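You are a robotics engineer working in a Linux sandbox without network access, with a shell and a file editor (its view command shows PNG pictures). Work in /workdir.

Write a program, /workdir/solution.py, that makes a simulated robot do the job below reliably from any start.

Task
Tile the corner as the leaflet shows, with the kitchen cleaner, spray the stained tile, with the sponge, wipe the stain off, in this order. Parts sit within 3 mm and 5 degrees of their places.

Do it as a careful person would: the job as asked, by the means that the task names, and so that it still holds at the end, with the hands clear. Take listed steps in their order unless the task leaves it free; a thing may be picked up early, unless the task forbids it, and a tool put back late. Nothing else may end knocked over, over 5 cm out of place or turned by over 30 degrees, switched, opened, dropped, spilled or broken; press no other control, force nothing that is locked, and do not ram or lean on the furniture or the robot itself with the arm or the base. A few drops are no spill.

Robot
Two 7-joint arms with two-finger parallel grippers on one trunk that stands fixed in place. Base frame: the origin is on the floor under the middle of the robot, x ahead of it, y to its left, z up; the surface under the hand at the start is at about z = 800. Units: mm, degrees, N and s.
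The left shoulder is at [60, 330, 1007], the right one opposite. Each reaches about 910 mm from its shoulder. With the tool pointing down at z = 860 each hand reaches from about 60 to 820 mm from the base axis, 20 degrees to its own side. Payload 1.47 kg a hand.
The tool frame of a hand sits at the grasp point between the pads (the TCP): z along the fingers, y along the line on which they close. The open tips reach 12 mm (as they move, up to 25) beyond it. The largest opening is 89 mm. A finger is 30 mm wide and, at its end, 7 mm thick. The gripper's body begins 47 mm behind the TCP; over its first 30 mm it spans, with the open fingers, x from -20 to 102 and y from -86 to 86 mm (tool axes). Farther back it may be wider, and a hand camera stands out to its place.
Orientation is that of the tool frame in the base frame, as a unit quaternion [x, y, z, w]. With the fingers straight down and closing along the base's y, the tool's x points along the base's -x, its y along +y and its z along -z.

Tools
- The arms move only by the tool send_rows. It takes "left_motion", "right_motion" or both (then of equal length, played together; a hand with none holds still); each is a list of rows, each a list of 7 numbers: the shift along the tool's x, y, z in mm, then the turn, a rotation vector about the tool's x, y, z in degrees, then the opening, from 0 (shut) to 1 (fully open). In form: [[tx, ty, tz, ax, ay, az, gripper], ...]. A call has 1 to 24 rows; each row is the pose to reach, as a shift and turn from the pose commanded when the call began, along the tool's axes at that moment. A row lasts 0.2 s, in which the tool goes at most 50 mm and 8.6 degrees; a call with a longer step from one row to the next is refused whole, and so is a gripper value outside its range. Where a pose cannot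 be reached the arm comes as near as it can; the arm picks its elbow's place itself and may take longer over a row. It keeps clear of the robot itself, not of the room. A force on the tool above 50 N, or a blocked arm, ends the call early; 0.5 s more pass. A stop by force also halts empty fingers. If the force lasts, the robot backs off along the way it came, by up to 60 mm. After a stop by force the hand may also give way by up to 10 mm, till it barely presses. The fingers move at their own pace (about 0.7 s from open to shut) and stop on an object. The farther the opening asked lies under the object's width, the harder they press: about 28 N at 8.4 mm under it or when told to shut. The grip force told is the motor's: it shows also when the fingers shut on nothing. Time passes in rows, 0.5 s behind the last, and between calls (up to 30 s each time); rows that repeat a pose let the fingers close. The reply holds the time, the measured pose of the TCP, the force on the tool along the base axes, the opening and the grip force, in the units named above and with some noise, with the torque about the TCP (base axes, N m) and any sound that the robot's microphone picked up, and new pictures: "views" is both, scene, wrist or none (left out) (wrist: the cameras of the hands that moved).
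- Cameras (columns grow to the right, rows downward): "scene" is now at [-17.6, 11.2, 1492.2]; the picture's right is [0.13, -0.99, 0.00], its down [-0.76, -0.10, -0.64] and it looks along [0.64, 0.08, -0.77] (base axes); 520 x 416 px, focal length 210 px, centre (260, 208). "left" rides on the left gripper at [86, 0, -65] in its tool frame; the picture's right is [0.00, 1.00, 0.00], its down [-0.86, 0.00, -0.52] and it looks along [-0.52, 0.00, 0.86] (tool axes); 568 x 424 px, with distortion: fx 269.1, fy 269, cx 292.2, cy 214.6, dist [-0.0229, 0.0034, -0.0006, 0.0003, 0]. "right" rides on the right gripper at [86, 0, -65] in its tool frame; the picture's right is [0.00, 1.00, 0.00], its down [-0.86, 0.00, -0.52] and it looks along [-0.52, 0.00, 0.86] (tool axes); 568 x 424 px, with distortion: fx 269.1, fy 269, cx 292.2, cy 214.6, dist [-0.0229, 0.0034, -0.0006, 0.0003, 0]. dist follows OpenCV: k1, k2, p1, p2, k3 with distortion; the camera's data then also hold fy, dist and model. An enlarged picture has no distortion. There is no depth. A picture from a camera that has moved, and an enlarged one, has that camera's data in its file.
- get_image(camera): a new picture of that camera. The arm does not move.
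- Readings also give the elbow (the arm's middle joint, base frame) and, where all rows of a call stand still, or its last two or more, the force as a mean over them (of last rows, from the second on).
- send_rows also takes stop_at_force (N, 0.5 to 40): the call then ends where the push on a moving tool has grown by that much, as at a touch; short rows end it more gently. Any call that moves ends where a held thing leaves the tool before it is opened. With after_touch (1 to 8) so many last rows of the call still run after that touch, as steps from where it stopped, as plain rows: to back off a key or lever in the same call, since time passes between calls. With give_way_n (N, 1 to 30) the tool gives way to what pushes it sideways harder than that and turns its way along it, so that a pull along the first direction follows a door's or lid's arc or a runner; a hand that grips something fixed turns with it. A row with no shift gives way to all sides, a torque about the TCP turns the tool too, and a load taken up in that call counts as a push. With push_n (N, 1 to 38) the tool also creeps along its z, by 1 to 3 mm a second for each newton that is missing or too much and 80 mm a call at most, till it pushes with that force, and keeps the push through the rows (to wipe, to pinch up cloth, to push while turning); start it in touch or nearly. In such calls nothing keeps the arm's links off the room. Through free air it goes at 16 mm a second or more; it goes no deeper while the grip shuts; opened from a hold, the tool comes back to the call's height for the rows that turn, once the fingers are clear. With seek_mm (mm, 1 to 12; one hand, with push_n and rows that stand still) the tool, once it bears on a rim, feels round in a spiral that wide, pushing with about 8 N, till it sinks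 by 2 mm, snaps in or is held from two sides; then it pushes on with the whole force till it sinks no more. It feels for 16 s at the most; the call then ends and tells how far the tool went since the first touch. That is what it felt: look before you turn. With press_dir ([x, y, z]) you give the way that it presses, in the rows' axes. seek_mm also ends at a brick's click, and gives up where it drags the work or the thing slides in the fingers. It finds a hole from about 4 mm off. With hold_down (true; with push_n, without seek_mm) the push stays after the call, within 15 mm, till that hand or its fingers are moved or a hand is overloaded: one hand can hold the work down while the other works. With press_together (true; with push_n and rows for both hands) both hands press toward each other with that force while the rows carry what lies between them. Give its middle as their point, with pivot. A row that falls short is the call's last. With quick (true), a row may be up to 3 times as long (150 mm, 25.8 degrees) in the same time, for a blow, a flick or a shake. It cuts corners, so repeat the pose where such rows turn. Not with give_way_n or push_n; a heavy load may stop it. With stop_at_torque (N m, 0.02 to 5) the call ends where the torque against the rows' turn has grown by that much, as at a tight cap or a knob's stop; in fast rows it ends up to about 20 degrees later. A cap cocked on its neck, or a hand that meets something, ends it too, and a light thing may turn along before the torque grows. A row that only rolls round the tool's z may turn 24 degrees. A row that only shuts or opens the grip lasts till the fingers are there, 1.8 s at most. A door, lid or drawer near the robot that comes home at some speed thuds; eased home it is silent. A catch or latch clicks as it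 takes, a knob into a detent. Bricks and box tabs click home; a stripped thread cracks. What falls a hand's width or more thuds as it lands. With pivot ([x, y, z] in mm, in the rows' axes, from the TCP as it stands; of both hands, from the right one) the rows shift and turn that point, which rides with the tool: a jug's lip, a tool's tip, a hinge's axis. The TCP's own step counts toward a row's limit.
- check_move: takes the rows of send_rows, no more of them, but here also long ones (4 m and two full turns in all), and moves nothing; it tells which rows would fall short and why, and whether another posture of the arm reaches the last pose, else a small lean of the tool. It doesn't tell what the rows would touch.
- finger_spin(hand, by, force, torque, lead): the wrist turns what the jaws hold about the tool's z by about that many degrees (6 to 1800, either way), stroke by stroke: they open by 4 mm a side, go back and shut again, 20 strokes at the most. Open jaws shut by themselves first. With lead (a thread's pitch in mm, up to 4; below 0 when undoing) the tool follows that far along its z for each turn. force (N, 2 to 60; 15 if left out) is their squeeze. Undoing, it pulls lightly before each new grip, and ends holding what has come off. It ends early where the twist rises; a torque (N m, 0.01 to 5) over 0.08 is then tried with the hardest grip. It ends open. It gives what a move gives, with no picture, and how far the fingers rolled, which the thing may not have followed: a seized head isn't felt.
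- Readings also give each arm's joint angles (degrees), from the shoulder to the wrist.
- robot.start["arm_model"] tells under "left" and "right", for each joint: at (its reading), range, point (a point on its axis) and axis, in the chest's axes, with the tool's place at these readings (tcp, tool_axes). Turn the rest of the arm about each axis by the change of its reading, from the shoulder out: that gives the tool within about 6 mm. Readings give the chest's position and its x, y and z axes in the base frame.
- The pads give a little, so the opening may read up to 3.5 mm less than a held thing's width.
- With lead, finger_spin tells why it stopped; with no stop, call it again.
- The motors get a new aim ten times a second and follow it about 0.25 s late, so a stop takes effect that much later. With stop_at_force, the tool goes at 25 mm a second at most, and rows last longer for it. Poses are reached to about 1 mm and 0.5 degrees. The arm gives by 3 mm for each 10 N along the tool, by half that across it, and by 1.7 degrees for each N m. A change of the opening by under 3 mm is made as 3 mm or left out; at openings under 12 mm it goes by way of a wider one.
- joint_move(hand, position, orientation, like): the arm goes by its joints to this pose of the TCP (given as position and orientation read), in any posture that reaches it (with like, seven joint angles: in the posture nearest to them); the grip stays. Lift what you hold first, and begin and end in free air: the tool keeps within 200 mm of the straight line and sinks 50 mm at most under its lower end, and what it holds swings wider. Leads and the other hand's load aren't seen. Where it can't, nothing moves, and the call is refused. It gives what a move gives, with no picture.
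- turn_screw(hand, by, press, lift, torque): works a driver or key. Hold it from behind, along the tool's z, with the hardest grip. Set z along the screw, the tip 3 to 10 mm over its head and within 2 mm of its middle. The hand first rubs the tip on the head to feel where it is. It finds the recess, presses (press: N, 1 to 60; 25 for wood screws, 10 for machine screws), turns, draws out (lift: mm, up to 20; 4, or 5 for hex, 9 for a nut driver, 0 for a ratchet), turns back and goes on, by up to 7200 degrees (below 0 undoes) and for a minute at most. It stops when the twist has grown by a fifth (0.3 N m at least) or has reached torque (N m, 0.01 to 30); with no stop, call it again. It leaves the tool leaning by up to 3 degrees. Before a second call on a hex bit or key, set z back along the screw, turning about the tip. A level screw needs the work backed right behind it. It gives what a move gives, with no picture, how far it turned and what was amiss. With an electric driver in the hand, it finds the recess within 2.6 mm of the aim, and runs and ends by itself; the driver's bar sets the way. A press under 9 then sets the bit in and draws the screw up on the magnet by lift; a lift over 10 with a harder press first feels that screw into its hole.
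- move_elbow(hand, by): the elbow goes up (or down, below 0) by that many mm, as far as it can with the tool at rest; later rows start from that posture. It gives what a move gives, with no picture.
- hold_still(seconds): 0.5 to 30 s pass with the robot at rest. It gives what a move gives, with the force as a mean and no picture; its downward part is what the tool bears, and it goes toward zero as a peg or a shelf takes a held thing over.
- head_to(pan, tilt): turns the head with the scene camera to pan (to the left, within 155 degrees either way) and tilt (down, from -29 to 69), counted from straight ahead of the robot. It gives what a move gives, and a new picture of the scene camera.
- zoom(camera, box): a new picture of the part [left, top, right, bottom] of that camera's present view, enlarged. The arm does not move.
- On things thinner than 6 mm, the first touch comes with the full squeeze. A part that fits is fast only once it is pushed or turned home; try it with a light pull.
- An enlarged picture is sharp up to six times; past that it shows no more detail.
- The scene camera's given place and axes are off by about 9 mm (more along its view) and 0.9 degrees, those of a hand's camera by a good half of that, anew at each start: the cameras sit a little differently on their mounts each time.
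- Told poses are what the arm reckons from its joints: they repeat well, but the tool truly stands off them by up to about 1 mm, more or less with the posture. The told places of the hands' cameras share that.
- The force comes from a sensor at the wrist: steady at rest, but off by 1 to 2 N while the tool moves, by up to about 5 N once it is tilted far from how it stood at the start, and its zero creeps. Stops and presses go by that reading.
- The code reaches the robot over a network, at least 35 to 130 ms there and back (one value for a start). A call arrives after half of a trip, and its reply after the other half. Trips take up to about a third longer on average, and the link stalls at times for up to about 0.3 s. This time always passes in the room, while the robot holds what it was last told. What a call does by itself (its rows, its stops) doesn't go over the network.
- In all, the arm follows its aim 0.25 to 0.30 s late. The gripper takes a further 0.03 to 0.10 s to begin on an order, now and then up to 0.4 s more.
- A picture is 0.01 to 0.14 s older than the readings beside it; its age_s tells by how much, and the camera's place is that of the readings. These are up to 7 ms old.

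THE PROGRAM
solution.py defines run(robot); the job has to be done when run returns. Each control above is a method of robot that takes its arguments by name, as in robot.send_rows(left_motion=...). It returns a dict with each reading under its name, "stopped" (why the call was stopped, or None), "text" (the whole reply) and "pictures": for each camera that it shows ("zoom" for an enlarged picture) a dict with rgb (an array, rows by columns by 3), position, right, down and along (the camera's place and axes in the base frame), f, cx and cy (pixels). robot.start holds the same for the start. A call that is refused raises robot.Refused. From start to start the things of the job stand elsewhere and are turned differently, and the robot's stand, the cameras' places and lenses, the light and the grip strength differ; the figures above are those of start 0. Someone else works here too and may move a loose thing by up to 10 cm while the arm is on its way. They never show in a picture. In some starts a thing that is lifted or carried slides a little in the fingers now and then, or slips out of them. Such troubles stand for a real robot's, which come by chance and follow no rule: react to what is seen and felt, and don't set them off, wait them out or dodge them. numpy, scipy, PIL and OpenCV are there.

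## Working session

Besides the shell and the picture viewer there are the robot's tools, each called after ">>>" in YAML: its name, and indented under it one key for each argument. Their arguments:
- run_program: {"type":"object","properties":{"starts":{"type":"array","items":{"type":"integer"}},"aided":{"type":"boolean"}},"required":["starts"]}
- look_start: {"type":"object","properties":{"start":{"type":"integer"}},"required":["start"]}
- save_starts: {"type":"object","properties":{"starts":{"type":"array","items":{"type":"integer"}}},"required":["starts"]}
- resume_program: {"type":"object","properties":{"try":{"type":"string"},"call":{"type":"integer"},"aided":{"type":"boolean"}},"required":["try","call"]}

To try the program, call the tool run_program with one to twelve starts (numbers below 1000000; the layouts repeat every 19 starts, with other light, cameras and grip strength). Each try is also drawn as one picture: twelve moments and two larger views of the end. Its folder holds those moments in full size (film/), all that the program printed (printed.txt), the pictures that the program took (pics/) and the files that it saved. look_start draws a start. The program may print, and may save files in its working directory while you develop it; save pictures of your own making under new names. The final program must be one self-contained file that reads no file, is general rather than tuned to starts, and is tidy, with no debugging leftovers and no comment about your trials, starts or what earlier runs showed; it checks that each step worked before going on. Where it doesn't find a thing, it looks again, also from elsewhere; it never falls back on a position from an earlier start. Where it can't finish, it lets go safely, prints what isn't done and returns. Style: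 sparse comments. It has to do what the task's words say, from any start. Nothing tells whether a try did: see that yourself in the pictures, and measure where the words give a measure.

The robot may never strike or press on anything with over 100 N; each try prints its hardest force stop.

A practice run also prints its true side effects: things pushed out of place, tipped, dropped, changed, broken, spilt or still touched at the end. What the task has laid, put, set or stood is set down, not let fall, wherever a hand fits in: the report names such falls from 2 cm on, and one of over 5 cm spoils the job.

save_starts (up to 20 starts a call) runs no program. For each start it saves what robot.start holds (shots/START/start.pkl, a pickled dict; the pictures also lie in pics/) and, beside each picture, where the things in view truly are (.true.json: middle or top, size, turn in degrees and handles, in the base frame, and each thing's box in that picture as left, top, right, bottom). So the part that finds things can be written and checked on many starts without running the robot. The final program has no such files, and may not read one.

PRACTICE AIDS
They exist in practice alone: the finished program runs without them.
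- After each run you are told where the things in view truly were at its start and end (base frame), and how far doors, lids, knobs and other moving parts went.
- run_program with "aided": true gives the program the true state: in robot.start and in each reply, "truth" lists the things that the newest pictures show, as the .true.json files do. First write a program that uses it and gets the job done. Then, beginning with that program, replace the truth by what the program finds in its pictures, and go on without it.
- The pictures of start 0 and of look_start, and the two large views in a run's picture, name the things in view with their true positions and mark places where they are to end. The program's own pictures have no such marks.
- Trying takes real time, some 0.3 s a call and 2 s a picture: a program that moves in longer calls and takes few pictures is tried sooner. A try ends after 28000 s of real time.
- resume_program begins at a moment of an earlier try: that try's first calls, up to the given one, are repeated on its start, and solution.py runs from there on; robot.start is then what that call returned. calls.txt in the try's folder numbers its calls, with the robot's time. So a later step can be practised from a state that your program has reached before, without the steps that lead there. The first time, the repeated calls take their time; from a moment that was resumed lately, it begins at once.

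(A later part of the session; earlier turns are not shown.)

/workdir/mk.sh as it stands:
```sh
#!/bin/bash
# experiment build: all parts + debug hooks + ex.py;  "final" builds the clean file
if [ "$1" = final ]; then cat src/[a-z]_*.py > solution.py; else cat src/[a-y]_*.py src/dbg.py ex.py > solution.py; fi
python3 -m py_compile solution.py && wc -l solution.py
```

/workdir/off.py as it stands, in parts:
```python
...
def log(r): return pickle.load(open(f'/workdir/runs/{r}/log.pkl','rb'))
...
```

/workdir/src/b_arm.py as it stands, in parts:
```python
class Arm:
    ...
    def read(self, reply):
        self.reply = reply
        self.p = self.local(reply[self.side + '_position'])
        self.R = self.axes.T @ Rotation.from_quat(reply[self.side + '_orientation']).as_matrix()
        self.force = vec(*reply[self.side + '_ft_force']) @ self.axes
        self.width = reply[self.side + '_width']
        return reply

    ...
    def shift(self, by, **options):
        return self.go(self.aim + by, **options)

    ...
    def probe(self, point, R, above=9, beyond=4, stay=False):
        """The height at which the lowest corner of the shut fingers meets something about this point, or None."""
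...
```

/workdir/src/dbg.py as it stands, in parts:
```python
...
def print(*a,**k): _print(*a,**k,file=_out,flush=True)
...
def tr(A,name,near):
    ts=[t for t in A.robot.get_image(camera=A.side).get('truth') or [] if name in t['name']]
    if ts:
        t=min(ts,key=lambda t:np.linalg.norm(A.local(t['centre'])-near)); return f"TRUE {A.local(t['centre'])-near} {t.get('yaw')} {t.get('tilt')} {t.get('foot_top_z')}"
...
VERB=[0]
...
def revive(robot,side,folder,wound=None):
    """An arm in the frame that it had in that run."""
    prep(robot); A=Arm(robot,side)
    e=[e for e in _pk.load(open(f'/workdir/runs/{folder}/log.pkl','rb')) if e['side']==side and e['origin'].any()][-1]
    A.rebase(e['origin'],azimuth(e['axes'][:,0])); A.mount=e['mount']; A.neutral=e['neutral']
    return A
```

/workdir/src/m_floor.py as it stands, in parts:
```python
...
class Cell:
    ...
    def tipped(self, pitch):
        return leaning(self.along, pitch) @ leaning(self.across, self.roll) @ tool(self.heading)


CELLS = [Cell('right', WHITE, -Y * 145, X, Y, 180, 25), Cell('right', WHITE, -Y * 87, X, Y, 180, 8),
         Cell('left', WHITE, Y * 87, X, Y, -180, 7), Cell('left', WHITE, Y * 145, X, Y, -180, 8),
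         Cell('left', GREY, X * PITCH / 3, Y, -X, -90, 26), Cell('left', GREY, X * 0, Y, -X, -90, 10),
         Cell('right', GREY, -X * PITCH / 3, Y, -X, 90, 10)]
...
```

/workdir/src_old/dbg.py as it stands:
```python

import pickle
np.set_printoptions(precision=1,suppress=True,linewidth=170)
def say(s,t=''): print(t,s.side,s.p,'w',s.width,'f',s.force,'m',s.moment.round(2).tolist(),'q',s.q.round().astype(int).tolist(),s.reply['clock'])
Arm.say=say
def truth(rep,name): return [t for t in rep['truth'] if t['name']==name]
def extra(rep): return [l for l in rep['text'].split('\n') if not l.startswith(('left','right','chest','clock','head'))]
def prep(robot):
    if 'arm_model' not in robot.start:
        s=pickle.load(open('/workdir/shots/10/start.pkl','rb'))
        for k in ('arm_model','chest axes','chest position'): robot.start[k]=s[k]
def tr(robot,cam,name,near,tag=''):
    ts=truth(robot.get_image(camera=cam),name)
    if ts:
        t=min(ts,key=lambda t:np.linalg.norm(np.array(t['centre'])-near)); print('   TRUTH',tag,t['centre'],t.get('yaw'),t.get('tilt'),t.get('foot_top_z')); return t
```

>>> run_program:
  starts: [38,54,40,55]
  aided: true

```text
start 38: the program crashed; ended at 456 s after 269 calls; force stops 0; side effects: none; picture: runs/034_start38/film.png
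truly, at the start (base frame, mm): white floor tile middle [285.0, 435.0, 824.0], turned 0.0 degrees; white floor tile middle [258.0, 305.0, 824.0], turned -90.0 degrees; white floor tile middle [258.0, 11.0, 824.0], turned -90.0 degrees; white floor tile middle [258.0, -136.0, 824.0], turned -90.0 degrees; grey floor tile middle [432.0, 415.0, 824.0], turned 0.0 degrees; grey floor tile middle [432.0, 485.0, 824.0], turned 0.0 degrees; grey floor tile middle [258.0, 158.0, 824.0], turned -90.0 degrees; skirting tile middle [479.0, -136.0, 863.0], turned -90.0 degrees; stained tile middle [335.0, -136.0, 863.0], turned -90.0 degrees; skirting tile middle [383.0, -136.0, 863.0], turned -90.0 degrees; skirting tile middle [431.0, -136.0, 863.0], turned -90.0 degrees; kitchen cleaner middle [779.0, -246.0, 935.0], turned -78.0 degrees; sponge middle [586.0, -158.0, 816.0]; corner panel middle [406.0, 160.0, 873.0], turned -90.0 degrees; tiling board middle [355.0, 140.0, 816.0], turned -90.0 degrees; spray head middle [721.0, 122.0, 945.0], turned -97.0 degrees
truly, at the end (base frame, mm): white floor tile middle [400.0, 253.0, 840.0], turned 180.0 degrees; white floor tile middle [401.0, 311.0, 840.0], turned -180.0 degrees; white floor tile middle [400.0, 79.0, 840.0], turned 0.0 degrees; white floor tile middle [400.0, 21.0, 840.0], turned 0.0 degrees; grey floor tile middle [439.0, 166.0, 840.0], turned -90.0 degrees; grey floor tile middle [432.0, 485.0, 824.0], turned 0.0 degrees; grey floor tile middle [400.0, 166.0, 840.0], turned -90.0 degrees; stained tile middle [335.0, -136.0, 863.0], turned -90.0 degrees; kitchen cleaner middle [779.0, -246.0, 935.0], turned -78.0 degrees; sponge middle [586.0, -158.0, 816.0]; corner panel middle [406.0, 160.0, 873.0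], turned -90.0 degrees; tiling board middle [355.0, 140.0, 816.0], turned -90.0 degrees; measuring jug middle [675.0, 300.0, 872.0], turned 110.0 degrees; blue trigger middle [728.0, 174.0, 1032.0], turned to -0.0 degrees (shut 0.0, open 30.0); blue nozzle middle [728.0, 173.0, 1068.0], turned to 0.0 degrees (shut 0.0, open 90.0); spray head middle [721.0, 122.0, 945.0], turned -97.0 degrees
truly, parts that move: blue trigger turns from 0 (shut) to 30 (open) degrees: -0 at the start, -0 to -0 on the way, -0 at the end; blue nozzle turns from 0 (shut) to 90 (open) degrees: 0 at the start, 0 to 0 on the way, 0 at the end
Traceback (most recent call last):
  File "solution.py", line 948, in run
    (L if cell.hand=='right' else R).park(); tile_floor(A[cell.hand],cell)
                                             ~~~~~~~~~~^^^^^^^^^^^^^^^^^^^
  File "solution.py", line 895, in g
    try: r=f(*a,**k)
           ~^^^^^^^^
  File "solution.py", line 740, in tile_floor
    lay_tile(arm, cell, pick_tile(arm, cell.size, near))
                        ~~~~~~~~~^^^^^^^^^^^^^^^^^^^^^^
  File "solution.py", line 895, in g
    try: r=f(*a,**k)
           ~^^^^^^^^
  File "solution.py", line 672, in pick_tile
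    sighting = sight_tile(arm, size, *guess)
  File "solution.py", line 658, in sight_tile
    arm.hop(p + Z * 112, tile_hold(arm, p, yaw), size[1] + 16)
    ~~~~~~~^^^^^^^^^^^^^^^^^^^^^^^^^^^^^^^^^^^^^^^^^^^^^^^^^^^
  File "solution.py", line 164, in hop
    self.go((*p[:2], max(p[2], height)), R, opening)
    ~~~~~~~^^^^^^^^^^^^^^^^^^^^^^^^^^^^^^^^^^^^^^^^^
  File "solution.py", line 155, in go
    return self.follow([(vec(*p), self.aim_R if R is None else R)], opening, **options)
           ~~~~~~~~~~~^^^^^^^^^^^^^^^^^^^^^^^^^^^^^^^^^^^^^^^^^^^^^^^^^^^^^^^^^^^^^^^^^
  File "solution.py", line 933, in _fo
    r=_follow(self,way,*a,**k)
  File "solution.py", line 151, in follow
    raise Trouble(f'the {self.side} arm could not reach its goal')
<run_path>.Trouble: the right arm could not reach its goal

start 54: the program crashed; ended at 59 s after 39 calls; force stops 0; side effects: none; picture: runs/034_start54/film.png
truly, at the start (base frame, mm): white floor tile middle [385.0, 385.0, 824.0], turned 0.0 degrees; white floor tile middle [358.0, 255.0, 824.0], turned -90.0 degrees; white floor tile middle [358.0, -39.0, 824.0], turned -90.0 degrees; white floor tile middle [358.0, -186.0, 824.0], turned -90.0 degrees; grey floor tile middle [532.0, 365.0, 824.0], turned 0.0 degrees; grey floor tile middle [532.0, 435.0, 824.0], turned 0.0 degrees; grey floor tile middle [358.0, 108.0, 824.0], turned -90.0 degrees; skirting tile middle [579.0, -186.0, 863.0], turned -90.0 degrees; stained tile middle [435.0, -186.0, 863.0], turned -90.0 degrees; skirting tile middle [483.0, -186.0, 863.0], turned -90.0 degrees; skirting tile middle [531.0, -186.0, 863.0], turned -90.0 degrees; kitchen cleaner middle [858.0, -205.0, 935.0], turned 120.0 degrees; sponge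 middle [687.0, -197.0, 816.0]; corner panel middle [506.0, 110.0, 873.0], turned -90.0 degrees; tiling board middle [455.0, 90.0, 816.0], turned -90.0 degrees
truly, at the end (base frame, mm): white floor tile middle [385.0, 385.0, 824.0], turned 0.0 degrees; white floor tile middle [358.0, 255.0, 824.0], turned -90.0 degrees; white floor tile middle [358.0, -39.0, 824.0], turned -90.0 degrees; white floor tile middle [358.0, -186.0, 824.0], turned -90.0 degrees; grey floor tile middle [532.0, 365.0, 824.0], turned 0.0 degrees; grey floor tile middle [532.0, 435.0, 824.0], turned 0.0 degrees; grey floor tile middle [358.0, 108.0, 824.0], turned -90.0 degrees; stained tile middle [435.0, -186.0, 863.0], turned -90.0 degrees; skirting tile middle [483.0, -186.0, 863.0], turned -90.0 degrees; skirting tile middle [531.0, -186.0, 863.0], turned -90.0 degrees; kitchen cleaner middle [858.0, -205.0, 935.0], turned 120.0 degrees; sponge middle [687.0, -197.0, 816.0]; corner panel middle [506.0, 110.0, 873.0], turned -90.0 degrees; tiling board middle [455.0, 90.0, 816.0], turned -90.0 degrees; measuring jug middle [775.0, 250.0, 872.0], turned 110.0 degrees; blue trigger middle [828.0, 124.0, 1032.0], turned to -0.0 degrees (shut 0.0, open 30.0)
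truly, parts that move: blue nozzle turns from 0 (shut) to 90 (open) degrees: 0 at the start, 0 to 0 on the way, 0 at the end; blue trigger turns from 0 (shut) to 30 (open) degrees: -0 at the start, -0 to -0 on the way, -0 at the end
Traceback (most recent call last):
  File "solution.py", line 946, in run
    R.park(); print(qs(R)); find_panel(L); L.park(); find_panel(R,(L.origin,azimuth(L.axes[:,0])))
                                                     ~~~~~~~~~~^^^^^^^^^^^^^^^^^^^^^^^^^^^^^^^^^^^
  File "solution.py", line 392, in find_panel
    if first and register(arm, *first):
                 ~~~~~~~~^^^^^^^^^^^^^
  File "solution.py", line 895, in g
    try: r=f(*a,**k)
           ~^^^^^^^^
  File "solution.py", line 380, in register
    views.append(view_from(*stance))
                 ~~~~~~~~~^^^^^^^^^
  File "solution.py", line 367, in view_from
    arm.hop(*gaze(origin + level(yaw + 90) * side * arm.sign, tool(yaw - heading * arm.sign, pitch), distance), 89, origin[2] + 130)
    ~~~~~~~^^^^^^^^^^^^^^^^^^^^^^^^^^^^^^^^^^^^^^^^^^^^^^^^^^^^^^^^^^^^^^^^^^^^^^^^^^^^^^^^^^^^^^^^^^^^^^^^^^^^^^^^^^^^^^^^^^^^^^^^^
  File "solution.py", line 164, in hop
    self.go((*p[:2], max(p[2], height)), R, opening)
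    ~~~~~~~^^^^^^^^^^^^^^^^^^^^^^^^^^^^^^^^^^^^^^^^^
  File "solution.py", line 155, in go
    return self.follow([(vec(*p), self.aim_R if R is None else R)], opening, **options)
           ~~~~~~~~~~~^^^^^^^^^^^^^^^^^^^^^^^^^^^^^^^^^^^^^^^^^^^^^^^^^^^^^^^^^^^^^^^^^
  File "solution.py", line 933, in _fo
    r=_follow(self,way,*a,**k)
  File "solution.py", line 151, in follow
    raise Trouble(f'the {self.side} arm could not reach its goal')
<run_path>.Trouble: the right arm could not reach its goal

start 40: the program crashed; ended at 496 s after 284 calls; force stops 0; side effects: none; picture: runs/034_start40/film.png
truly, at the start (base frame, mm): white floor tile middle [385.0, 335.0, 824.0], turned 0.0 degrees; white floor tile middle [358.0, 205.0, 824.0], turned -90.0 degrees; white floor tile middle [358.0, -89.0, 824.0], turned -90.0 degrees; white floor tile middle [358.0, -236.0, 824.0], turned -90.0 degrees; grey floor tile middle [532.0, 315.0, 824.0], turned 0.0 degrees; grey floor tile middle [532.0, 385.0, 824.0], turned 0.0 degrees; grey floor tile middle [358.0, 58.0, 824.0], turned -90.0 degrees; skirting tile middle [579.0, -236.0, 863.0], turned -90.0 degrees; stained tile middle [435.0, -236.0, 863.0], turned -90.0 degrees; skirting tile middle [483.0, -236.0, 863.0], turned -90.0 degrees; skirting tile middle [531.0, -236.0, 863.0], turned -90.0 degrees; kitchen cleaner middle [886.0, -303.0, 935.0], turned 90.0 degrees; sponge middle [757.0, -279.0, 816.0]; corner panel middle [506.0, 60.0, 873.0], turned -90.0 degrees; tiling board middle [455.0, 40.0, 816.0], turned -90.0 degrees; tiling leaflet middle [516.0, -576.0, 933.0], turned -111.0 degrees
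truly, at the end (base frame, mm): white floor tile middle [500.0, 153.0, 840.0], turned -180.0 degrees; white floor tile middle [500.0, 211.0, 840.0], turned 180.0 degrees; white floor tile middle [501.0, -21.0, 840.0], turned 0.0 degrees; white floor tile middle [500.0, -79.0, 840.0], turned 0.0 degrees; grey floor tile middle [539.0, 66.0, 840.0], turned -90.0 degrees; grey floor tile middle [532.0, 385.0, 824.0], turned 0.0 degrees; grey floor tile middle [500.0, 66.0, 840.0], turned -90.0 degrees; skirting tile middle [579.0, -236.0, 863.0], turned -90.0 degrees; stained tile middle [435.0, -236.0, 863.0], turned -90.0 degrees; skirting tile middle [483.0, -236.0, 863.0], turned -90.0 degrees; skirting tile middle [531.0, -236.0, 863.0], turned -90.0 degrees; kitchen cleaner middle [886.0, -303.0, 935.0], turned 90.0 degrees; sponge middle [757.0, -279.0, 816.0]; corner panel middle [506.0, 60.0, 873.0], turned -90.0 degrees; tiling board middle [455.0, 40.0, 816.0], turned -90.0 degrees; measuring jug middle [775.0, 200.0, 872.0], turned 110.0 degrees
Traceback (most recent call last):
  File "solution.py", line 948, in run
    (L if cell.hand=='right' else R).park(); tile_floor(A[cell.hand],cell)
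                                             ~~~~~~~~~~^^^^^^^^^^^^^^^^^^^
  File "solution.py", line 895, in g
    try: r=f(*a,**k)
           ~^^^^^^^^
  File "solution.py", line 740, in tile_floor
    lay_tile(arm, cell, pick_tile(arm, cell.size, near))
                        ~~~~~~~~~^^^^^^^^^^^^^^^^^^^^^^
  File "solution.py", line 895, in g
    try: r=f(*a,**k)
           ~^^^^^^^^
  File "solution.py", line 672, in pick_tile
    sighting = sight_tile(arm, size, *guess)
  File "solution.py", line 658, in sight_tile
    arm.hop(p + Z * 112, tile_hold(arm, p, yaw), size[1] + 16)
    ~~~~~~~^^^^^^^^^^^^^^^^^^^^^^^^^^^^^^^^^^^^^^^^^^^^^^^^^^^
  File "solution.py", line 164, in hop
    self.go((*p[:2], max(p[2], height)), R, opening)
    ~~~~~~~^^^^^^^^^^^^^^^^^^^^^^^^^^^^^^^^^^^^^^^^^
  File "solution.py", line 155, in go
    return self.follow([(vec(*p), self.aim_R if R is None else R)], opening, **options)
           ~~~~~~~~~~~^^^^^^^^^^^^^^^^^^^^^^^^^^^^^^^^^^^^^^^^^^^^^^^^^^^^^^^^^^^^^^^^^
  File "solution.py", line 933, in _fo
    r=_follow(self,way,*a,**k)
  File "solution.py", line 151, in follow
    raise Trouble(f'the {self.side} arm could not reach its goal')
<run_path>.Trouble: the right arm could not reach its goal

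start 55: the program crashed; ended at 708 s after 423 calls; force stops 0; side effects: tile floor is still touched; tile floor is still touched; picture: runs/034_start55/film.png
truly, at the start (base frame, mm): white floor tile middle [335.0, 235.0, 824.0], turned 0.0 degrees; white floor tile middle [308.0, 105.0, 824.0], turned -90.0 degrees; white floor tile middle [308.0, -189.0, 824.0], turned -90.0 degrees; white floor tile middle [308.0, -336.0, 824.0], turned -90.0 degrees; grey floor tile middle [482.0, 215.0, 824.0], turned 0.0 degrees; grey floor tile middle [482.0, 285.0, 824.0], turned 0.0 degrees; grey floor tile middle [308.0, -42.0, 824.0], turned -90.0 degrees; skirting tile middle [529.0, -336.0, 863.0], turned -90.0 degrees; stained tile middle [385.0, -336.0, 863.0], turned -90.0 degrees; skirting tile middle [433.0, -336.0, 863.0], turned -90.0 degrees; skirting tile middle [481.0, -336.0, 863.0], turned -90.0 degrees; kitchen cleaner middle [801.0, -349.0, 935.0], turned 86.0 degrees; sponge middle [620.0, -346.0, 816.0]; corner panel middle [456.0, -40.0, 873.0], turned -90.0 degrees; tiling board middle [405.0, -60.0, 816.0], turned -90.0 degrees; tiling leaflet middle [469.0, -675.0, 933.0], turned -110.0 degrees
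truly, at the end (base frame, mm): white floor tile middle [450.0, 53.0, 840.0], turned -180.0 degrees; white floor tile middle [451.0, 111.0, 840.0], turned 180.0 degrees; white floor tile middle [450.0, -122.0, 840.0], turned 0.0 degrees; white floor tile middle [450.0, -179.0, 840.0], turned 0.0 degrees; grey floor tile middle [488.0, -39.0, 870.0], turned -90.0 degrees; grey floor tile middle [485.0, -44.0, 850.0], turned -91.0 degrees; skirting tile middle [529.0, -336.0, 863.0], turned -90.0 degrees; stained tile middle [385.0, -336.0, 863.0], turned -90.0 degrees; skirting tile middle [433.0, -336.0, 863.0], turned -90.0 degrees; skirting tile middle [481.0, -336.0, 863.0], turned -90.0 degrees; kitchen cleaner middle [801.0, -349.0, 935.0], turned 86.0 degrees; sponge middle [620.0, -346.0, 816.0]; corner panel middle [456.0, -40.0, 873.0], turned -90.0 degrees; tiling board middle [405.0, -60.0, 816.0], turned -90.0 degrees; measuring jug middle [725.0, 100.0, 872.0], turned 110.0 degrees; plastic tray middle [760.0, -140.0, 826.0], turned -90.0 degrees
truly, parts that move: blue nozzle turns from 0 (shut) to 90 (open) degrees: 0 at the start, 0 to 0 on the way, 0 at the end; kitchen cleaner trigger turns from 0 (shut) to 20 (open) degrees: -0 at the start, -0 to -0 on the way, -0 at the end; left double base unit door turns from 0 (shut) to 108 (open) degrees: 0 at the start, 0 to 0 on the way, 0 at the end
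Traceback (most recent call last):
  File "solution.py", line 948, in run
    (L if cell.hand=='right' else R).park(); tile_floor(A[cell.hand],cell)
                                             ~~~~~~~~~~^^^^^^^^^^^^^^^^^^^
  File "solution.py", line 895, in g
    try: r=f(*a,**k)
           ~^^^^^^^^
  File "solution.py", line 740, in tile_floor
    lay_tile(arm, cell, pick_tile(arm, cell.size, near))
    ~~~~~~~~^^^^^^^^^^^^^^^^^^^^^^^^^^^^^^^^^^^^^^^^^^^^
  File "solution.py", line 895, in g
    try: r=f(*a,**k)
           ~^^^^^^^^
  File "solution.py", line 704, in lay_tile
    arm.go(p + Z * 9, step=5)
    ~~~~~~^^^^^^^^^^^^^^^^^^^
  File "solution.py", line 155, in go
    return self.follow([(vec(*p), self.aim_R if R is None else R)], opening, **options)
           ~~~~~~~~~~~^^^^^^^^^^^^^^^^^^^^^^^^^^^^^^^^^^^^^^^^^^^^^^^^^^^^^^^^^^^^^^^^^
  File "solution.py", line 933, in _fo
    r=_follow(self,way,*a,**k)
  File "solution.py", line 151, in follow
    raise Trouble(f'the {self.side} arm could not reach its goal')
<run_path>.Trouble: the left arm could not reach its goal
```

```bash
cd /workdir; for s in 38 54 40; do echo == $s; grep -v "probe 8\.[0-9]* for\|probe 9\.[0-9]* for" runs/034_start$s/dbg.txt | cut -c1-150 | tail -32; done
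```

```text
== 38
 tile_floor [ 0. 87.  0.] ======
   loose_tiles (([-142.   139.7   -4. ] 90.03))
   loose_tiles (([-142.1  139.    -6.2] 89.93))
   probe -6.07 for [-142.1  139.    -6.2]
    feel False -0.2  pick_tile [-142.6  138.9    6.4] w 54.9 q[10,-53,-4,179,-4,54,-80] t259.5
    feel False -0.1    feel True -0.9    feel True -1.2  lay_tile q[45,-20,-46,144,-7,56,-174] t275.7
  seat_tile True
 tile_floor [  0. 145.   0.] ======
   loose_tiles (([ 32.8 249.9 -10.9] -0.20) ([-145.   -13.9  -21.1] 90.15))
   loose_tiles (([ 30.9 248.7  -8.4] 0.18) ([ 30.9 319.6  -9.1] 0.03))
   probe -6.07 for [ 30.9 248.7  -8.4]
    feel False 0.0  pick_tile [ 30.5 248.1   8.3] w 35.7 q[-10,-5,-3,145,-1,40,-12] t316.0
    feel True -1.7    feel False 3.4    feel False 3.2  lay_tile q[16,-24,10,164,-9,15,-54] t335.6
   probe 10.38 for [38.7  0.  10. ]
   probe 10.48 for [ 38.7 -42.   10. ]
   probe 12.08 for [26.9  0.  10. ]
   probe 11.38 for [32.7  0.7 10.4]
  seat_tile True
 tile_floor [38.7  0.   0. ] ======
   loose_tiles (([-144.6  -11.9  -17.4] 90.06))
   loose_tiles (([-142.2   -7.4   -8. ] 89.96))
   probe -5.97 for [-142.2   -7.4   -8. ]
    feel False 0.2  pick_tile [-142.6   -8.4    8.5] w 35.7 q[31,-31,11,167,9,44,-55] t401.4
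    feel True -0.2    feel True -1.5    feel True -0.3  lay_tile q[24,-22,2,155,2,36,-66] t415.3
  seat_tile True
 tile_floor [0. 0. 0.] ======
   loose_tiles ()
   loose_tiles ()
   loose_tiles ()
   loose_tiles (([ 32.8 320.3 -10.5] -0.27))
   pick_tile RAISED Trouble('the right arm could not reach its goal') [-53.5 155.4 210.2] q [53, 58, 36, 24, -16, 91, -51] 455.7
  tile_floor RAISED Trouble('the right arm could not reach its goal') [-53.5 155.4 210.2] q [53, 58, 36, 24, -16, 91, -51] 455.7
== 54
q[34,-44,-29,106,-21,112,-87] t3.1
 spot_panel (0.20 [498. 114. 845.] 0)
  spot_panel (0.20 [498. 116. 845.] 0)
  probe 835.04 for [498.3 202.1 842.2]
  probe 835.04 for [498.3 202.1 835. ]
 register True left [499.9 115.6 835.1] -0.07 [-2.2 -0.1  7.3 -0.  -0.  -0. ] q[22,-30,-11,155,-2,25,-7] t30.9
  spot_panel (0.18 [497.9 115.6 835.1] 0)
  probe 834.74 for [498.5  28.9 831.1]
  probe 834.64 for [498.5  28.9 834.7]
  register RAISED Trouble('the right arm could not reach its goal') [500.5 148.5 982.2] q [44, 62, -11, 18, 22, 108, -124] 59.0
== 40
   loose_tiles (([-142.2  139.4   -5.1] 89.75))
   loose_tiles (([-142.2  138.8   -6.8] 89.96))
   probe -6.17 for [-142.2  138.8   -6.8]
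    feel False 0.2  pick_tile [-142.4  139.4    5.8] w 55.2 q[10,-16,13,157,6,39,-72] t285.7
    feel False 0.2    feel True -1.1    feel True -1.2  lay_tile q[6,6,4,123,10,56,-175] t302.6
  seat_tile True
 tile_floor [  0. 145.   0.] ======
   loose_tiles (([ 32.4 249.3 -10.5] -0.45) ([-144.2  -11.4  -15.6] 89.91) ([-226.7  112.1   17.3] 90.19))
   loose_tiles (([ 30.7 249.2  -8.8] 0.13) ([ 30.7 320.3 -10.2] 0.11))
   probe -6.27 for [ 30.7 249.2  -8.8]
    feel False 0.2  pick_tile [ 32.7 249.2   8.2] w 35.6 q[-140,-14,141,126,12,44,-7] t346.7
    feel True -1.4    feel True 1.0    feel False 3.2  lay_tile q[-112,-4,142,136,-23,17,-38] t364.3
   probe 10.37 for [38.7  0.  10. ]
   probe 10.47 for [26.9  0.  10. ]
   probe 10.77 for [37.2  5.8 10.4]
  seat_tile True
 tile_floor [38.7  0.   0. ] ======
   loose_tiles (([-143.8   -8.8  -14. ] 90.16))
   loose_tiles (([-142.5   -7.1   -8.7] 90.03))
   probe -6.37 for [-142.5   -7.1   -8.7]
    feel False 0.0  pick_tile [-142.8   -7.7    8.4] w 35.6 q[-83,2,125,141,-3,40,-45] t429.9
    feel False 0.1    feel True 0.1    feel True 0.2  lay_tile q[-86,-10,117,128,13,37,-68] t444.6
  seat_tile True
 tile_floor [0. 0. 0.] ======
   loose_tiles ()
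   loose_tiles (([ -40.2 -114.2   12.4] 89.68))
   loose_tiles (([ 37.6 -57.7  10.2] 90.41))
   loose_tiles ()
   loose_tiles ()
   loose_tiles (([ 31.9 319.5  -8.5] 0.14))
   pick_tile RAISED Trouble('the right arm could not reach its goal') [-44.3 169.  211. ] q [51, 56, -12, 23, 27, 98, -76] 495.8
  tile_floor RAISED Trouble('the right arm could not reach its goal') [-44.3 169.  211. ] q [51, 56, -12, 23, 27, 98, -76] 495.8
```

```bash
cd /workdir && tail -n +42 runs/034_start55/dbg.txt | cut -c1-150 | head -90
```

```text
   loose_tiles (([-142.6  138.1   -5.4] 89.93))
   probe -5.87 for [-142.6  138.1   -5.4]
    feel False 0.3  pick_tile [-142.8  137.6    6. ] w 54.8 q[16,-15,27,154,10,40,-55] t272.8
    feel True 0.1    feel True -1.5    feel True 1.7  lay_tile q[17,2,7,127,11,52,-162] t289.1
   probe 9.26 for [  0. 145.  10.]
   probe 9.36 for [-42. 145.  10.]
   probe 9.16 for [  0.  163.2  10. ]
  seat_tile True
 tile_floor [  0. 145.   0.] ======
   loose_tiles (([ 32.2 249.1  -7.8] -0.13) ([-143.6  -11.7  -15.4] 90.16))
   loose_tiles (([ 30.7 248.7  -9. ] 0.42) ([ 30.7 319.5  -8.9] 0.18))
   probe -5.97 for [ 30.7 248.7  -9. ]
    feel False 0.2  pick_tile [ 30.7 248.5   8.6] w 35.5 q[-19,6,35,134,-5,42,20] t331.8
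    feel True -1.7    feel False 3.3    feel False 4.4  lay_tile q[6,9,39,128,-43,28,-10] t352.0
   probe 10.47 for [38.7  0.  10. ]
   probe 10.27 for [ 38.7 -42.   10. ]
   probe 12.37 for [26.9  0.  10. ]
   probe 11.27 for [32.8  1.3 10.5]
   probe 10.67 for [38.7  0.  10. ]
   probe 10.27 for [ 38.7 -42.   10. ]
   probe 12.17 for [26.9  0.  10. ]
   probe 11.57 for [32.7  0.1 10.7]
   probe 10.27 for [38.7  0.  10. ]
   probe 10.17 for [ 38.7 -42.   10. ]
   probe 12.27 for [26.9  0.  10. ]
   probe 11.27 for [32.7 -0.9 10.3]
   probe 10.37 for [38.7  0.  10. ]
   probe 10.27 for [ 38.7 -42.   10. ]
   probe 12.17 for [26.9  0.  10. ]
   probe 11.27 for [32.9  1.6 10.4]
   probe 10.07 for [38.7  0.  10. ]
   probe 10.47 for [ 38.7 -42.   10. ]
   probe 12.27 for [26.9  0.  10. ]
   probe 11.37 for [32.7 -0.1 10.1]
  seat_tile False
   loose_tiles ()
   loose_tiles (([-143.6  -11.4  -15.7] 90.19))
   loose_tiles (([-142.    -7.7   -7.8] 90.22))
   probe -5.97 for [-142.    -7.7   -7.8]
    feel False 0.1  pick_tile [-142.2   -9.     9. ] w 35.5 q[-2,12,59,131,-15,43,-22] t511.4
    feel True -7.1    feel False 3.6    feel False 3.4  lay_tile q[0,8,45,128,-43,29,-11] t528.6
   probe 18.47 for [38.7  0.  10. ]
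   probe 18.17 for [ 38.7 -42.   10. ]
   probe 18.37 for [26.9  0.  10. ]
   probe 18.57 for [36.5  5.6 18.5]
   probe 18.37 for [38.7  0.  10. ]
   probe 18.17 for [ 38.7 -42.   10. ]
   probe 18.47 for [26.9  0.  10. ]
   probe 18.77 for [33.  -2.  18.4]
   probe 18.47 for [38.7  0.  10. ]
   probe 18.37 for [ 38.7 -42.   10. ]
   probe 18.37 for [26.9  0.  10. ]
   probe 18.57 for [43.9 -2.9 18.5]
   probe 18.27 for [38.7  0.  10. ]
   probe 18.57 for [ 38.7 -42.   10. ]
   probe 18.37 for [26.9  0.  10. ]
   probe 18.57 for [44.5  1.6 18.3]
   probe 18.37 for [38.7  0.  10. ]
   probe 18.27 for [ 38.7 -42.   10. ]
   probe 18.27 for [26.9  0.  10. ]
   probe 18.67 for [35.8  5.3 18.4]
  seat_tile False
   loose_tiles ()
   loose_tiles ()
   loose_tiles ()
   loose_tiles (([ 31.6 319.   -8.2] 0.07))
   loose_tiles (([ 30.4 319.   -8.3] 0.01))
   probe -5.97 for [ 30.4 319.   -8.3]
    feel False 0.0  pick_tile [ 30.4 318.8   8.8] w 35.5 q[-52,4,58,136,-5,41,10] t701.6
   lay_tile RAISED Trouble('the left arm could not reach its goal') [29.9 -1.4 52.4] q [-6, 18, 51, 123, -54, 34, -4] 707.5
  tile_floor RAISED Trouble('the left arm could not reach its goal') [29.9 -1.4 52.4] q [-6, 18, 51, 123, -54, 34, -4] 707.5
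```

```bash
cd /workdir && awk '$2>329 && $2<356' runs/034_start55/calls.txt; cat > ex.py <<'EOF'
def run(robot):
    A=revive(robot,'left','034_start55'); c=CELLS[4]; R=c.tipped(5.5)
    def T(s): print(s,tr(A,'grey floor',c.middle+Z*5))
    T('start')
    A.probe(c.middle+Z*12+c.across*6,R,stay=True); VERB[0]=1
    for i in range(6):
        A.shift(X*2,step=1.5,push_n=5,press_dir=(R.T@-Z).tolist()); T('drag')
    A.shift(Z*15); T('end')
EOF
./mk.sh
```

```text
186 329.1 s send_rows
187 330.7 s send_rows
188 331.8 s send_rows
189 336.9 s send_rows
190 337.8 s send_rows
191 340.4 s send_rows
192 341.8 s send_rows
193 343.2 s send_rows
194 344.0 s send_rows
195 346.9 s send_rows
196 349.7 s send_rows
197 350.8 s send_rows
198 352.0 s send_rows
199 353.0 s send_rows
950 solution.py
```

>>> resume_program:
  try: "034_start55"
  call: 198
  aided: true

```text
start 55: the program ran to its end; ended at 365 s after 17 calls; force stops 0; side effects: none; picture: runs/035_start55/film.png
truly, at the start (base frame, mm): white floor tile middle [335.0, 235.0, 824.0], turned 0.0 degrees; white floor tile middle [308.0, 105.0, 824.0], turned -90.0 degrees; white floor tile middle [308.0, -189.0, 824.0], turned -90.0 degrees; white floor tile middle [308.0, -336.0, 824.0], turned -90.0 degrees; grey floor tile middle [482.0, 215.0, 824.0], turned 0.0 degrees; grey floor tile middle [482.0, 285.0, 824.0], turned 0.0 degrees; grey floor tile middle [308.0, -42.0, 824.0], turned -90.0 degrees; skirting tile middle [529.0, -336.0, 863.0], turned -90.0 degrees; stained tile middle [385.0, -336.0, 863.0], turned -90.0 degrees; skirting tile middle [433.0, -336.0, 863.0], turned -90.0 degrees; skirting tile middle [481.0, -336.0, 863.0], turned -90.0 degrees; kitchen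 cleaner middle [801.0, -349.0, 935.0], turned 86.0 degrees; sponge middle [620.0, -346.0, 816.0]; corner panel middle [456.0, -40.0, 873.0], turned -90.0 degrees; tiling board middle [405.0, -60.0, 816.0], turned -90.0 degrees; tiling leaflet middle [469.0, -675.0, 933.0], turned -110.0 degrees
truly, at the end (base frame, mm): white floor tile middle [450.0, 53.0, 840.0], turned -180.0 degrees; white floor tile middle [451.0, 111.0, 840.0], turned 180.0 degrees; white floor tile middle [450.0, -121.0, 840.0], turned 0.0 degrees; white floor tile middle [450.0, -179.0, 840.0], turned 0.0 degrees; grey floor tile middle [489.0, -34.0, 840.0], turned -90.0 degrees; grey floor tile middle [308.0, -42.0, 824.0], turned -90.0 degrees; skirting tile middle [529.0, -336.0, 863.0], turned -90.0 degrees; stained tile middle [385.0, -336.0, 863.0], turned -90.0 degrees; skirting tile middle [433.0, -336.0, 863.0], turned -90.0 degrees; skirting tile middle [481.0, -336.0, 863.0], turned -90.0 degrees; kitchen cleaner middle [801.0, -349.0, 935.0], turned 86.0 degrees; sponge middle [620.0, -346.0, 816.0]; corner panel middle [456.0, -40.0, 873.0], turned -90.0 degrees; tiling board middle [405.0, -60.0, 816.0], turned -90.0 degrees; measuring jug middle [725.0, 100.0, 872.0], turned 110.0 degrees; plastic tray middle [760.0, -140.0, 826.0], turned -90.0 degrees
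truly, parts that move: blue nozzle turns from 0 (shut) to 90 (open) degrees: 0 at the start, 0 to 0 on the way, 0 at the end; kitchen cleaner trigger turns from 0 (shut) to 20 (open) degrees: -0 at the start, -0 to -0 on the way, -0 at the end; left double base unit door turns from 0 (shut) to 108 (open) degrees: 0 at the start, 0 to 0 on the way, 0 at the end
```

```bash
cd /workdir && cat runs/035_start55/dbg.txt
```

```text
start TRUE [-2.9  0.5  2.1] -91.0 9 [835.0, 850.0]
 probe 11.37 for [32.7  0.  12. ]
      . False [ 29.7 -12.7  37.2] F [-0.9 -0.7  3.3] w 0.0 M [0.1, -0.01, 0.02]
drag TRUE [-1.9  0.5  2.1] -90.0 9 [835.0, 850.0]
      . False [ 31.7 -11.4  34.7] F [-0.4  0.7  3. ] w 0.0 M [0.08, 0.07, -0.01]
drag TRUE [0.1 0.5 0.1] -90.0 0 [835.0, 845.0]
      . False [ 33.4 -12.4  34.3] F [-1.8  0.4  4.5] w 0.0 M [0.07, 0.05, -0.01]
drag TRUE [0.1 0.5 0.1] -90.0 0 [835.0, 845.0]
      . False [ 35.2 -13.1  34.2] F [-1.8  0.2  5.1] w 0.0 M [0.09, 0.15, 0.0]
drag TRUE [0.1 0.5 0.1] -90.0 0 [835.0, 845.0]
      . False [ 37.2 -13.   34.3] F [-2.2 -0.3  4. ] w 0.0 M [0.07, 0.03, 0.02]
drag TRUE [0.1 0.5 0.1] -90.0 0 [835.0, 845.0]
      . False [ 38.8 -13.3  33.9] F [-3.6  0.5  5.6] w 0.0 M [0.09, -0.03, 0.02]
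drag TRUE [0.1 0.5 0.1] -90.0 0 [835.0, 845.0]
      . False [ 40.6 -11.9  46.8] F [ 0.3 -0.1 -0.2] w 0.0 M [0.01, 0.0, -0.04]
end TRUE [0.1 0.5 0.1] -90.0 0 [835.0, 845.0]
```

```bash
cd /workdir && cat > t.py <<'EOF'
exec(open('off.py').read())
ims=[]
for r,idx in (('034_start38',None),('034_start40',None)):
    L=[e for e in log(r) if e['tag']=='pick_tile' and e['width']>85]
    print([(e['side'][0],e['p'].round()) for e in L])
    ims+=[e['pic']['rgb'] for e in (L[0],L[2],L[5])]
cv2.imwrite('v/a.png',cv2.resize(np.clip(np.vstack([np.hstack(ims[:3]),np.hstack(ims[3:])])[...,::-1]*1.3,0,255).astype('u1'),None,fx=.8,fy=.8,interpolation=cv2.INTER_AREA))
EOF
python3 t.py
```

```text
[('r', array([ -71., -235.,  237.])), ('r', array([ -70., -236.,  237.])), ('l', array([-71., 237., 237.])), ('l', array([-71., 237., 237.])), ('l', array([-69., 238., 237.])), ('l', array([-70., 237., 237.])), ('r', array([ -73., -237.,  238.])), ('r', array([-81., -22., 236.])), ('r', array([ -75., -274.,  237.])), ('r', array([-94.,  74., 236.]))]
[('r', array([ -71., -238.,  236.])), ('r', array([-149., -283.,  169.])), ('r', array([ -71., -237.,  236.])), ('l', array([-70., 237., 237.])), ('l', array([-70., 237., 236.])), ('l', array([-71., 237., 237.])), ('l', array([-71., 237., 237.])), ('r', array([ -71., -237.,  236.])), ('r', array([-78., -23., 238.])), ('r', array([ -73., -274.,  237.])), ('r', array([-91.,  73., 239.]))]
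```

View /workdir/v/a.png

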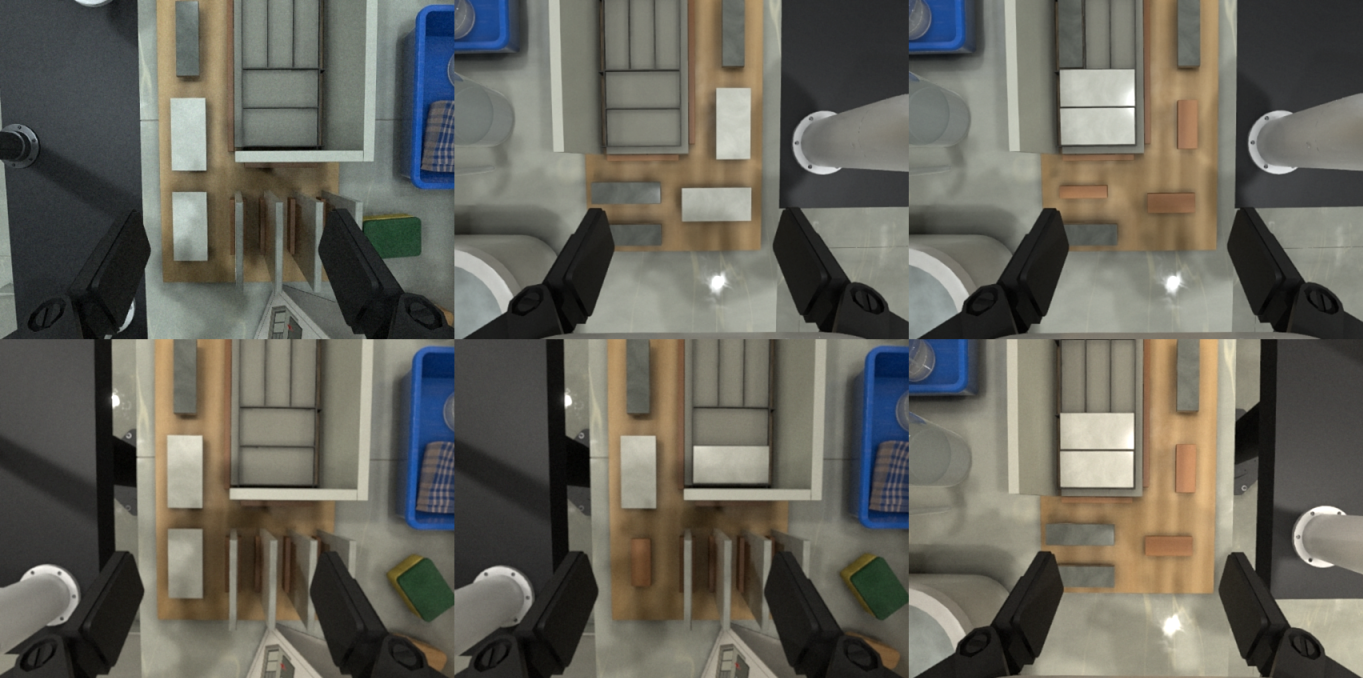

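```bash
cd /workdir && sed -n 10,26p runs/034_start40/dbg.txt | cut -c1-190; grep -h "feel.*lay_tile" runs/034_start*/dbg.txt | cut -c1-70
```

```text
 register True right [500.2  65.1 834.9] 0.11 [-3.4  2.8 -0.1 -0.2 -0.2 -0.3] q[54,-14,-19,140,-27,26,36] t68.6
   loose_tiles (([-141.6 -299.6   -0.3] 89.95) ([-141.9 -155.4   -2.8] 90.08))
   loose_tiles (([-143.1 -301.5   -5.3] 89.87))
   probe -6.29 for [-143.1 -301.5   -5.3]
    feel False 0.4  pick_tile [-143.8 -302.1    5.4] w 55.2 q[68,-33,-54,160,-41,45,-42] t88.2
   lay_tile RAISED Slipped('the right hand lost what it held') [-148.7 -277.7   79.8] q [69, -41, -43, 153, -34, 61, -40] 89.6
   loose_tiles (([-141.9 -302.    -5.4] 89.95))
   loose_tiles (([-141.8 -301.9   -5.3] 89.86))
   probe -6.19 for [-141.8 -301.9   -5.3]
    feel False 0.9  pick_tile [-142.8 -302.2    5.4] w 55.2 q[68,-33,-54,160,-41,44,-42] t107.6
    feel True -1.4    feel True -0.4    feel False 3.4  lay_tile q[73,38,-45,88,7,82,-153] t126.8
   probe 8.61 for [   0. -145.   10.]
   probe 8.51 for [ -42. -145.   10.]
   probe 8.51 for [   0.  -126.8   10. ]
  seat_tile True
 tile_floor [  -0. -145.   -0.] ======
   loose_tiles (([-142.3 -155.4   -4.3] 89.93))
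    feel True -1.0    feel True -0.3    feel True 0.6  lay_tile q[67,3
    feel False 0.2    feel True -0.1    feel True 0.2  lay_tile q[44,2
    feel True 0.2    feel True -2.1    feel True -2.0  lay_tile q[48,-
    feel False -0.1    feel True -0.9    feel True -1.2  lay_tile q[45
    feel True -1.7    feel False 3.4    feel False 3.2  lay_tile q[16,
    feel True -0.2    feel True -1.5    feel True -0.3  lay_tile q[24,
    feel True -1.4    feel True -0.4    feel False 3.4  lay_tile q[73,
    feel False 0.1    feel True -1.1    feel True -0.6  lay_tile q[51,
    feel True 0.3    feel True -0.1    feel True 1.5  lay_tile q[24,8,
    feel False 0.2    feel True -1.1    feel True -1.2  lay_tile q[6,6
    feel True -1.4    feel True 1.0    feel False 3.2  lay_tile q[-112
    feel False 0.1    feel True 0.1    feel True 0.2  lay_tile q[-86,-
    feel True -1.4    feel True -0.5    feel True 2.0  lay_tile q[43,1
    feel True 0.2    feel True -1.2    feel True 0.6  lay_tile q[31,8,
    feel False -0.1    feel True 0.1    feel True 0.5  lay_tile q[32,8
    feel True 0.1    feel True -1.5    feel True 1.7  lay_tile q[17,2,
    feel True -1.7    feel False 3.3    feel False 4.4  lay_tile q[6,9
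    feel True -7.1    feel False 3.6    feel False 3.4  lay_tile q[0,8
```

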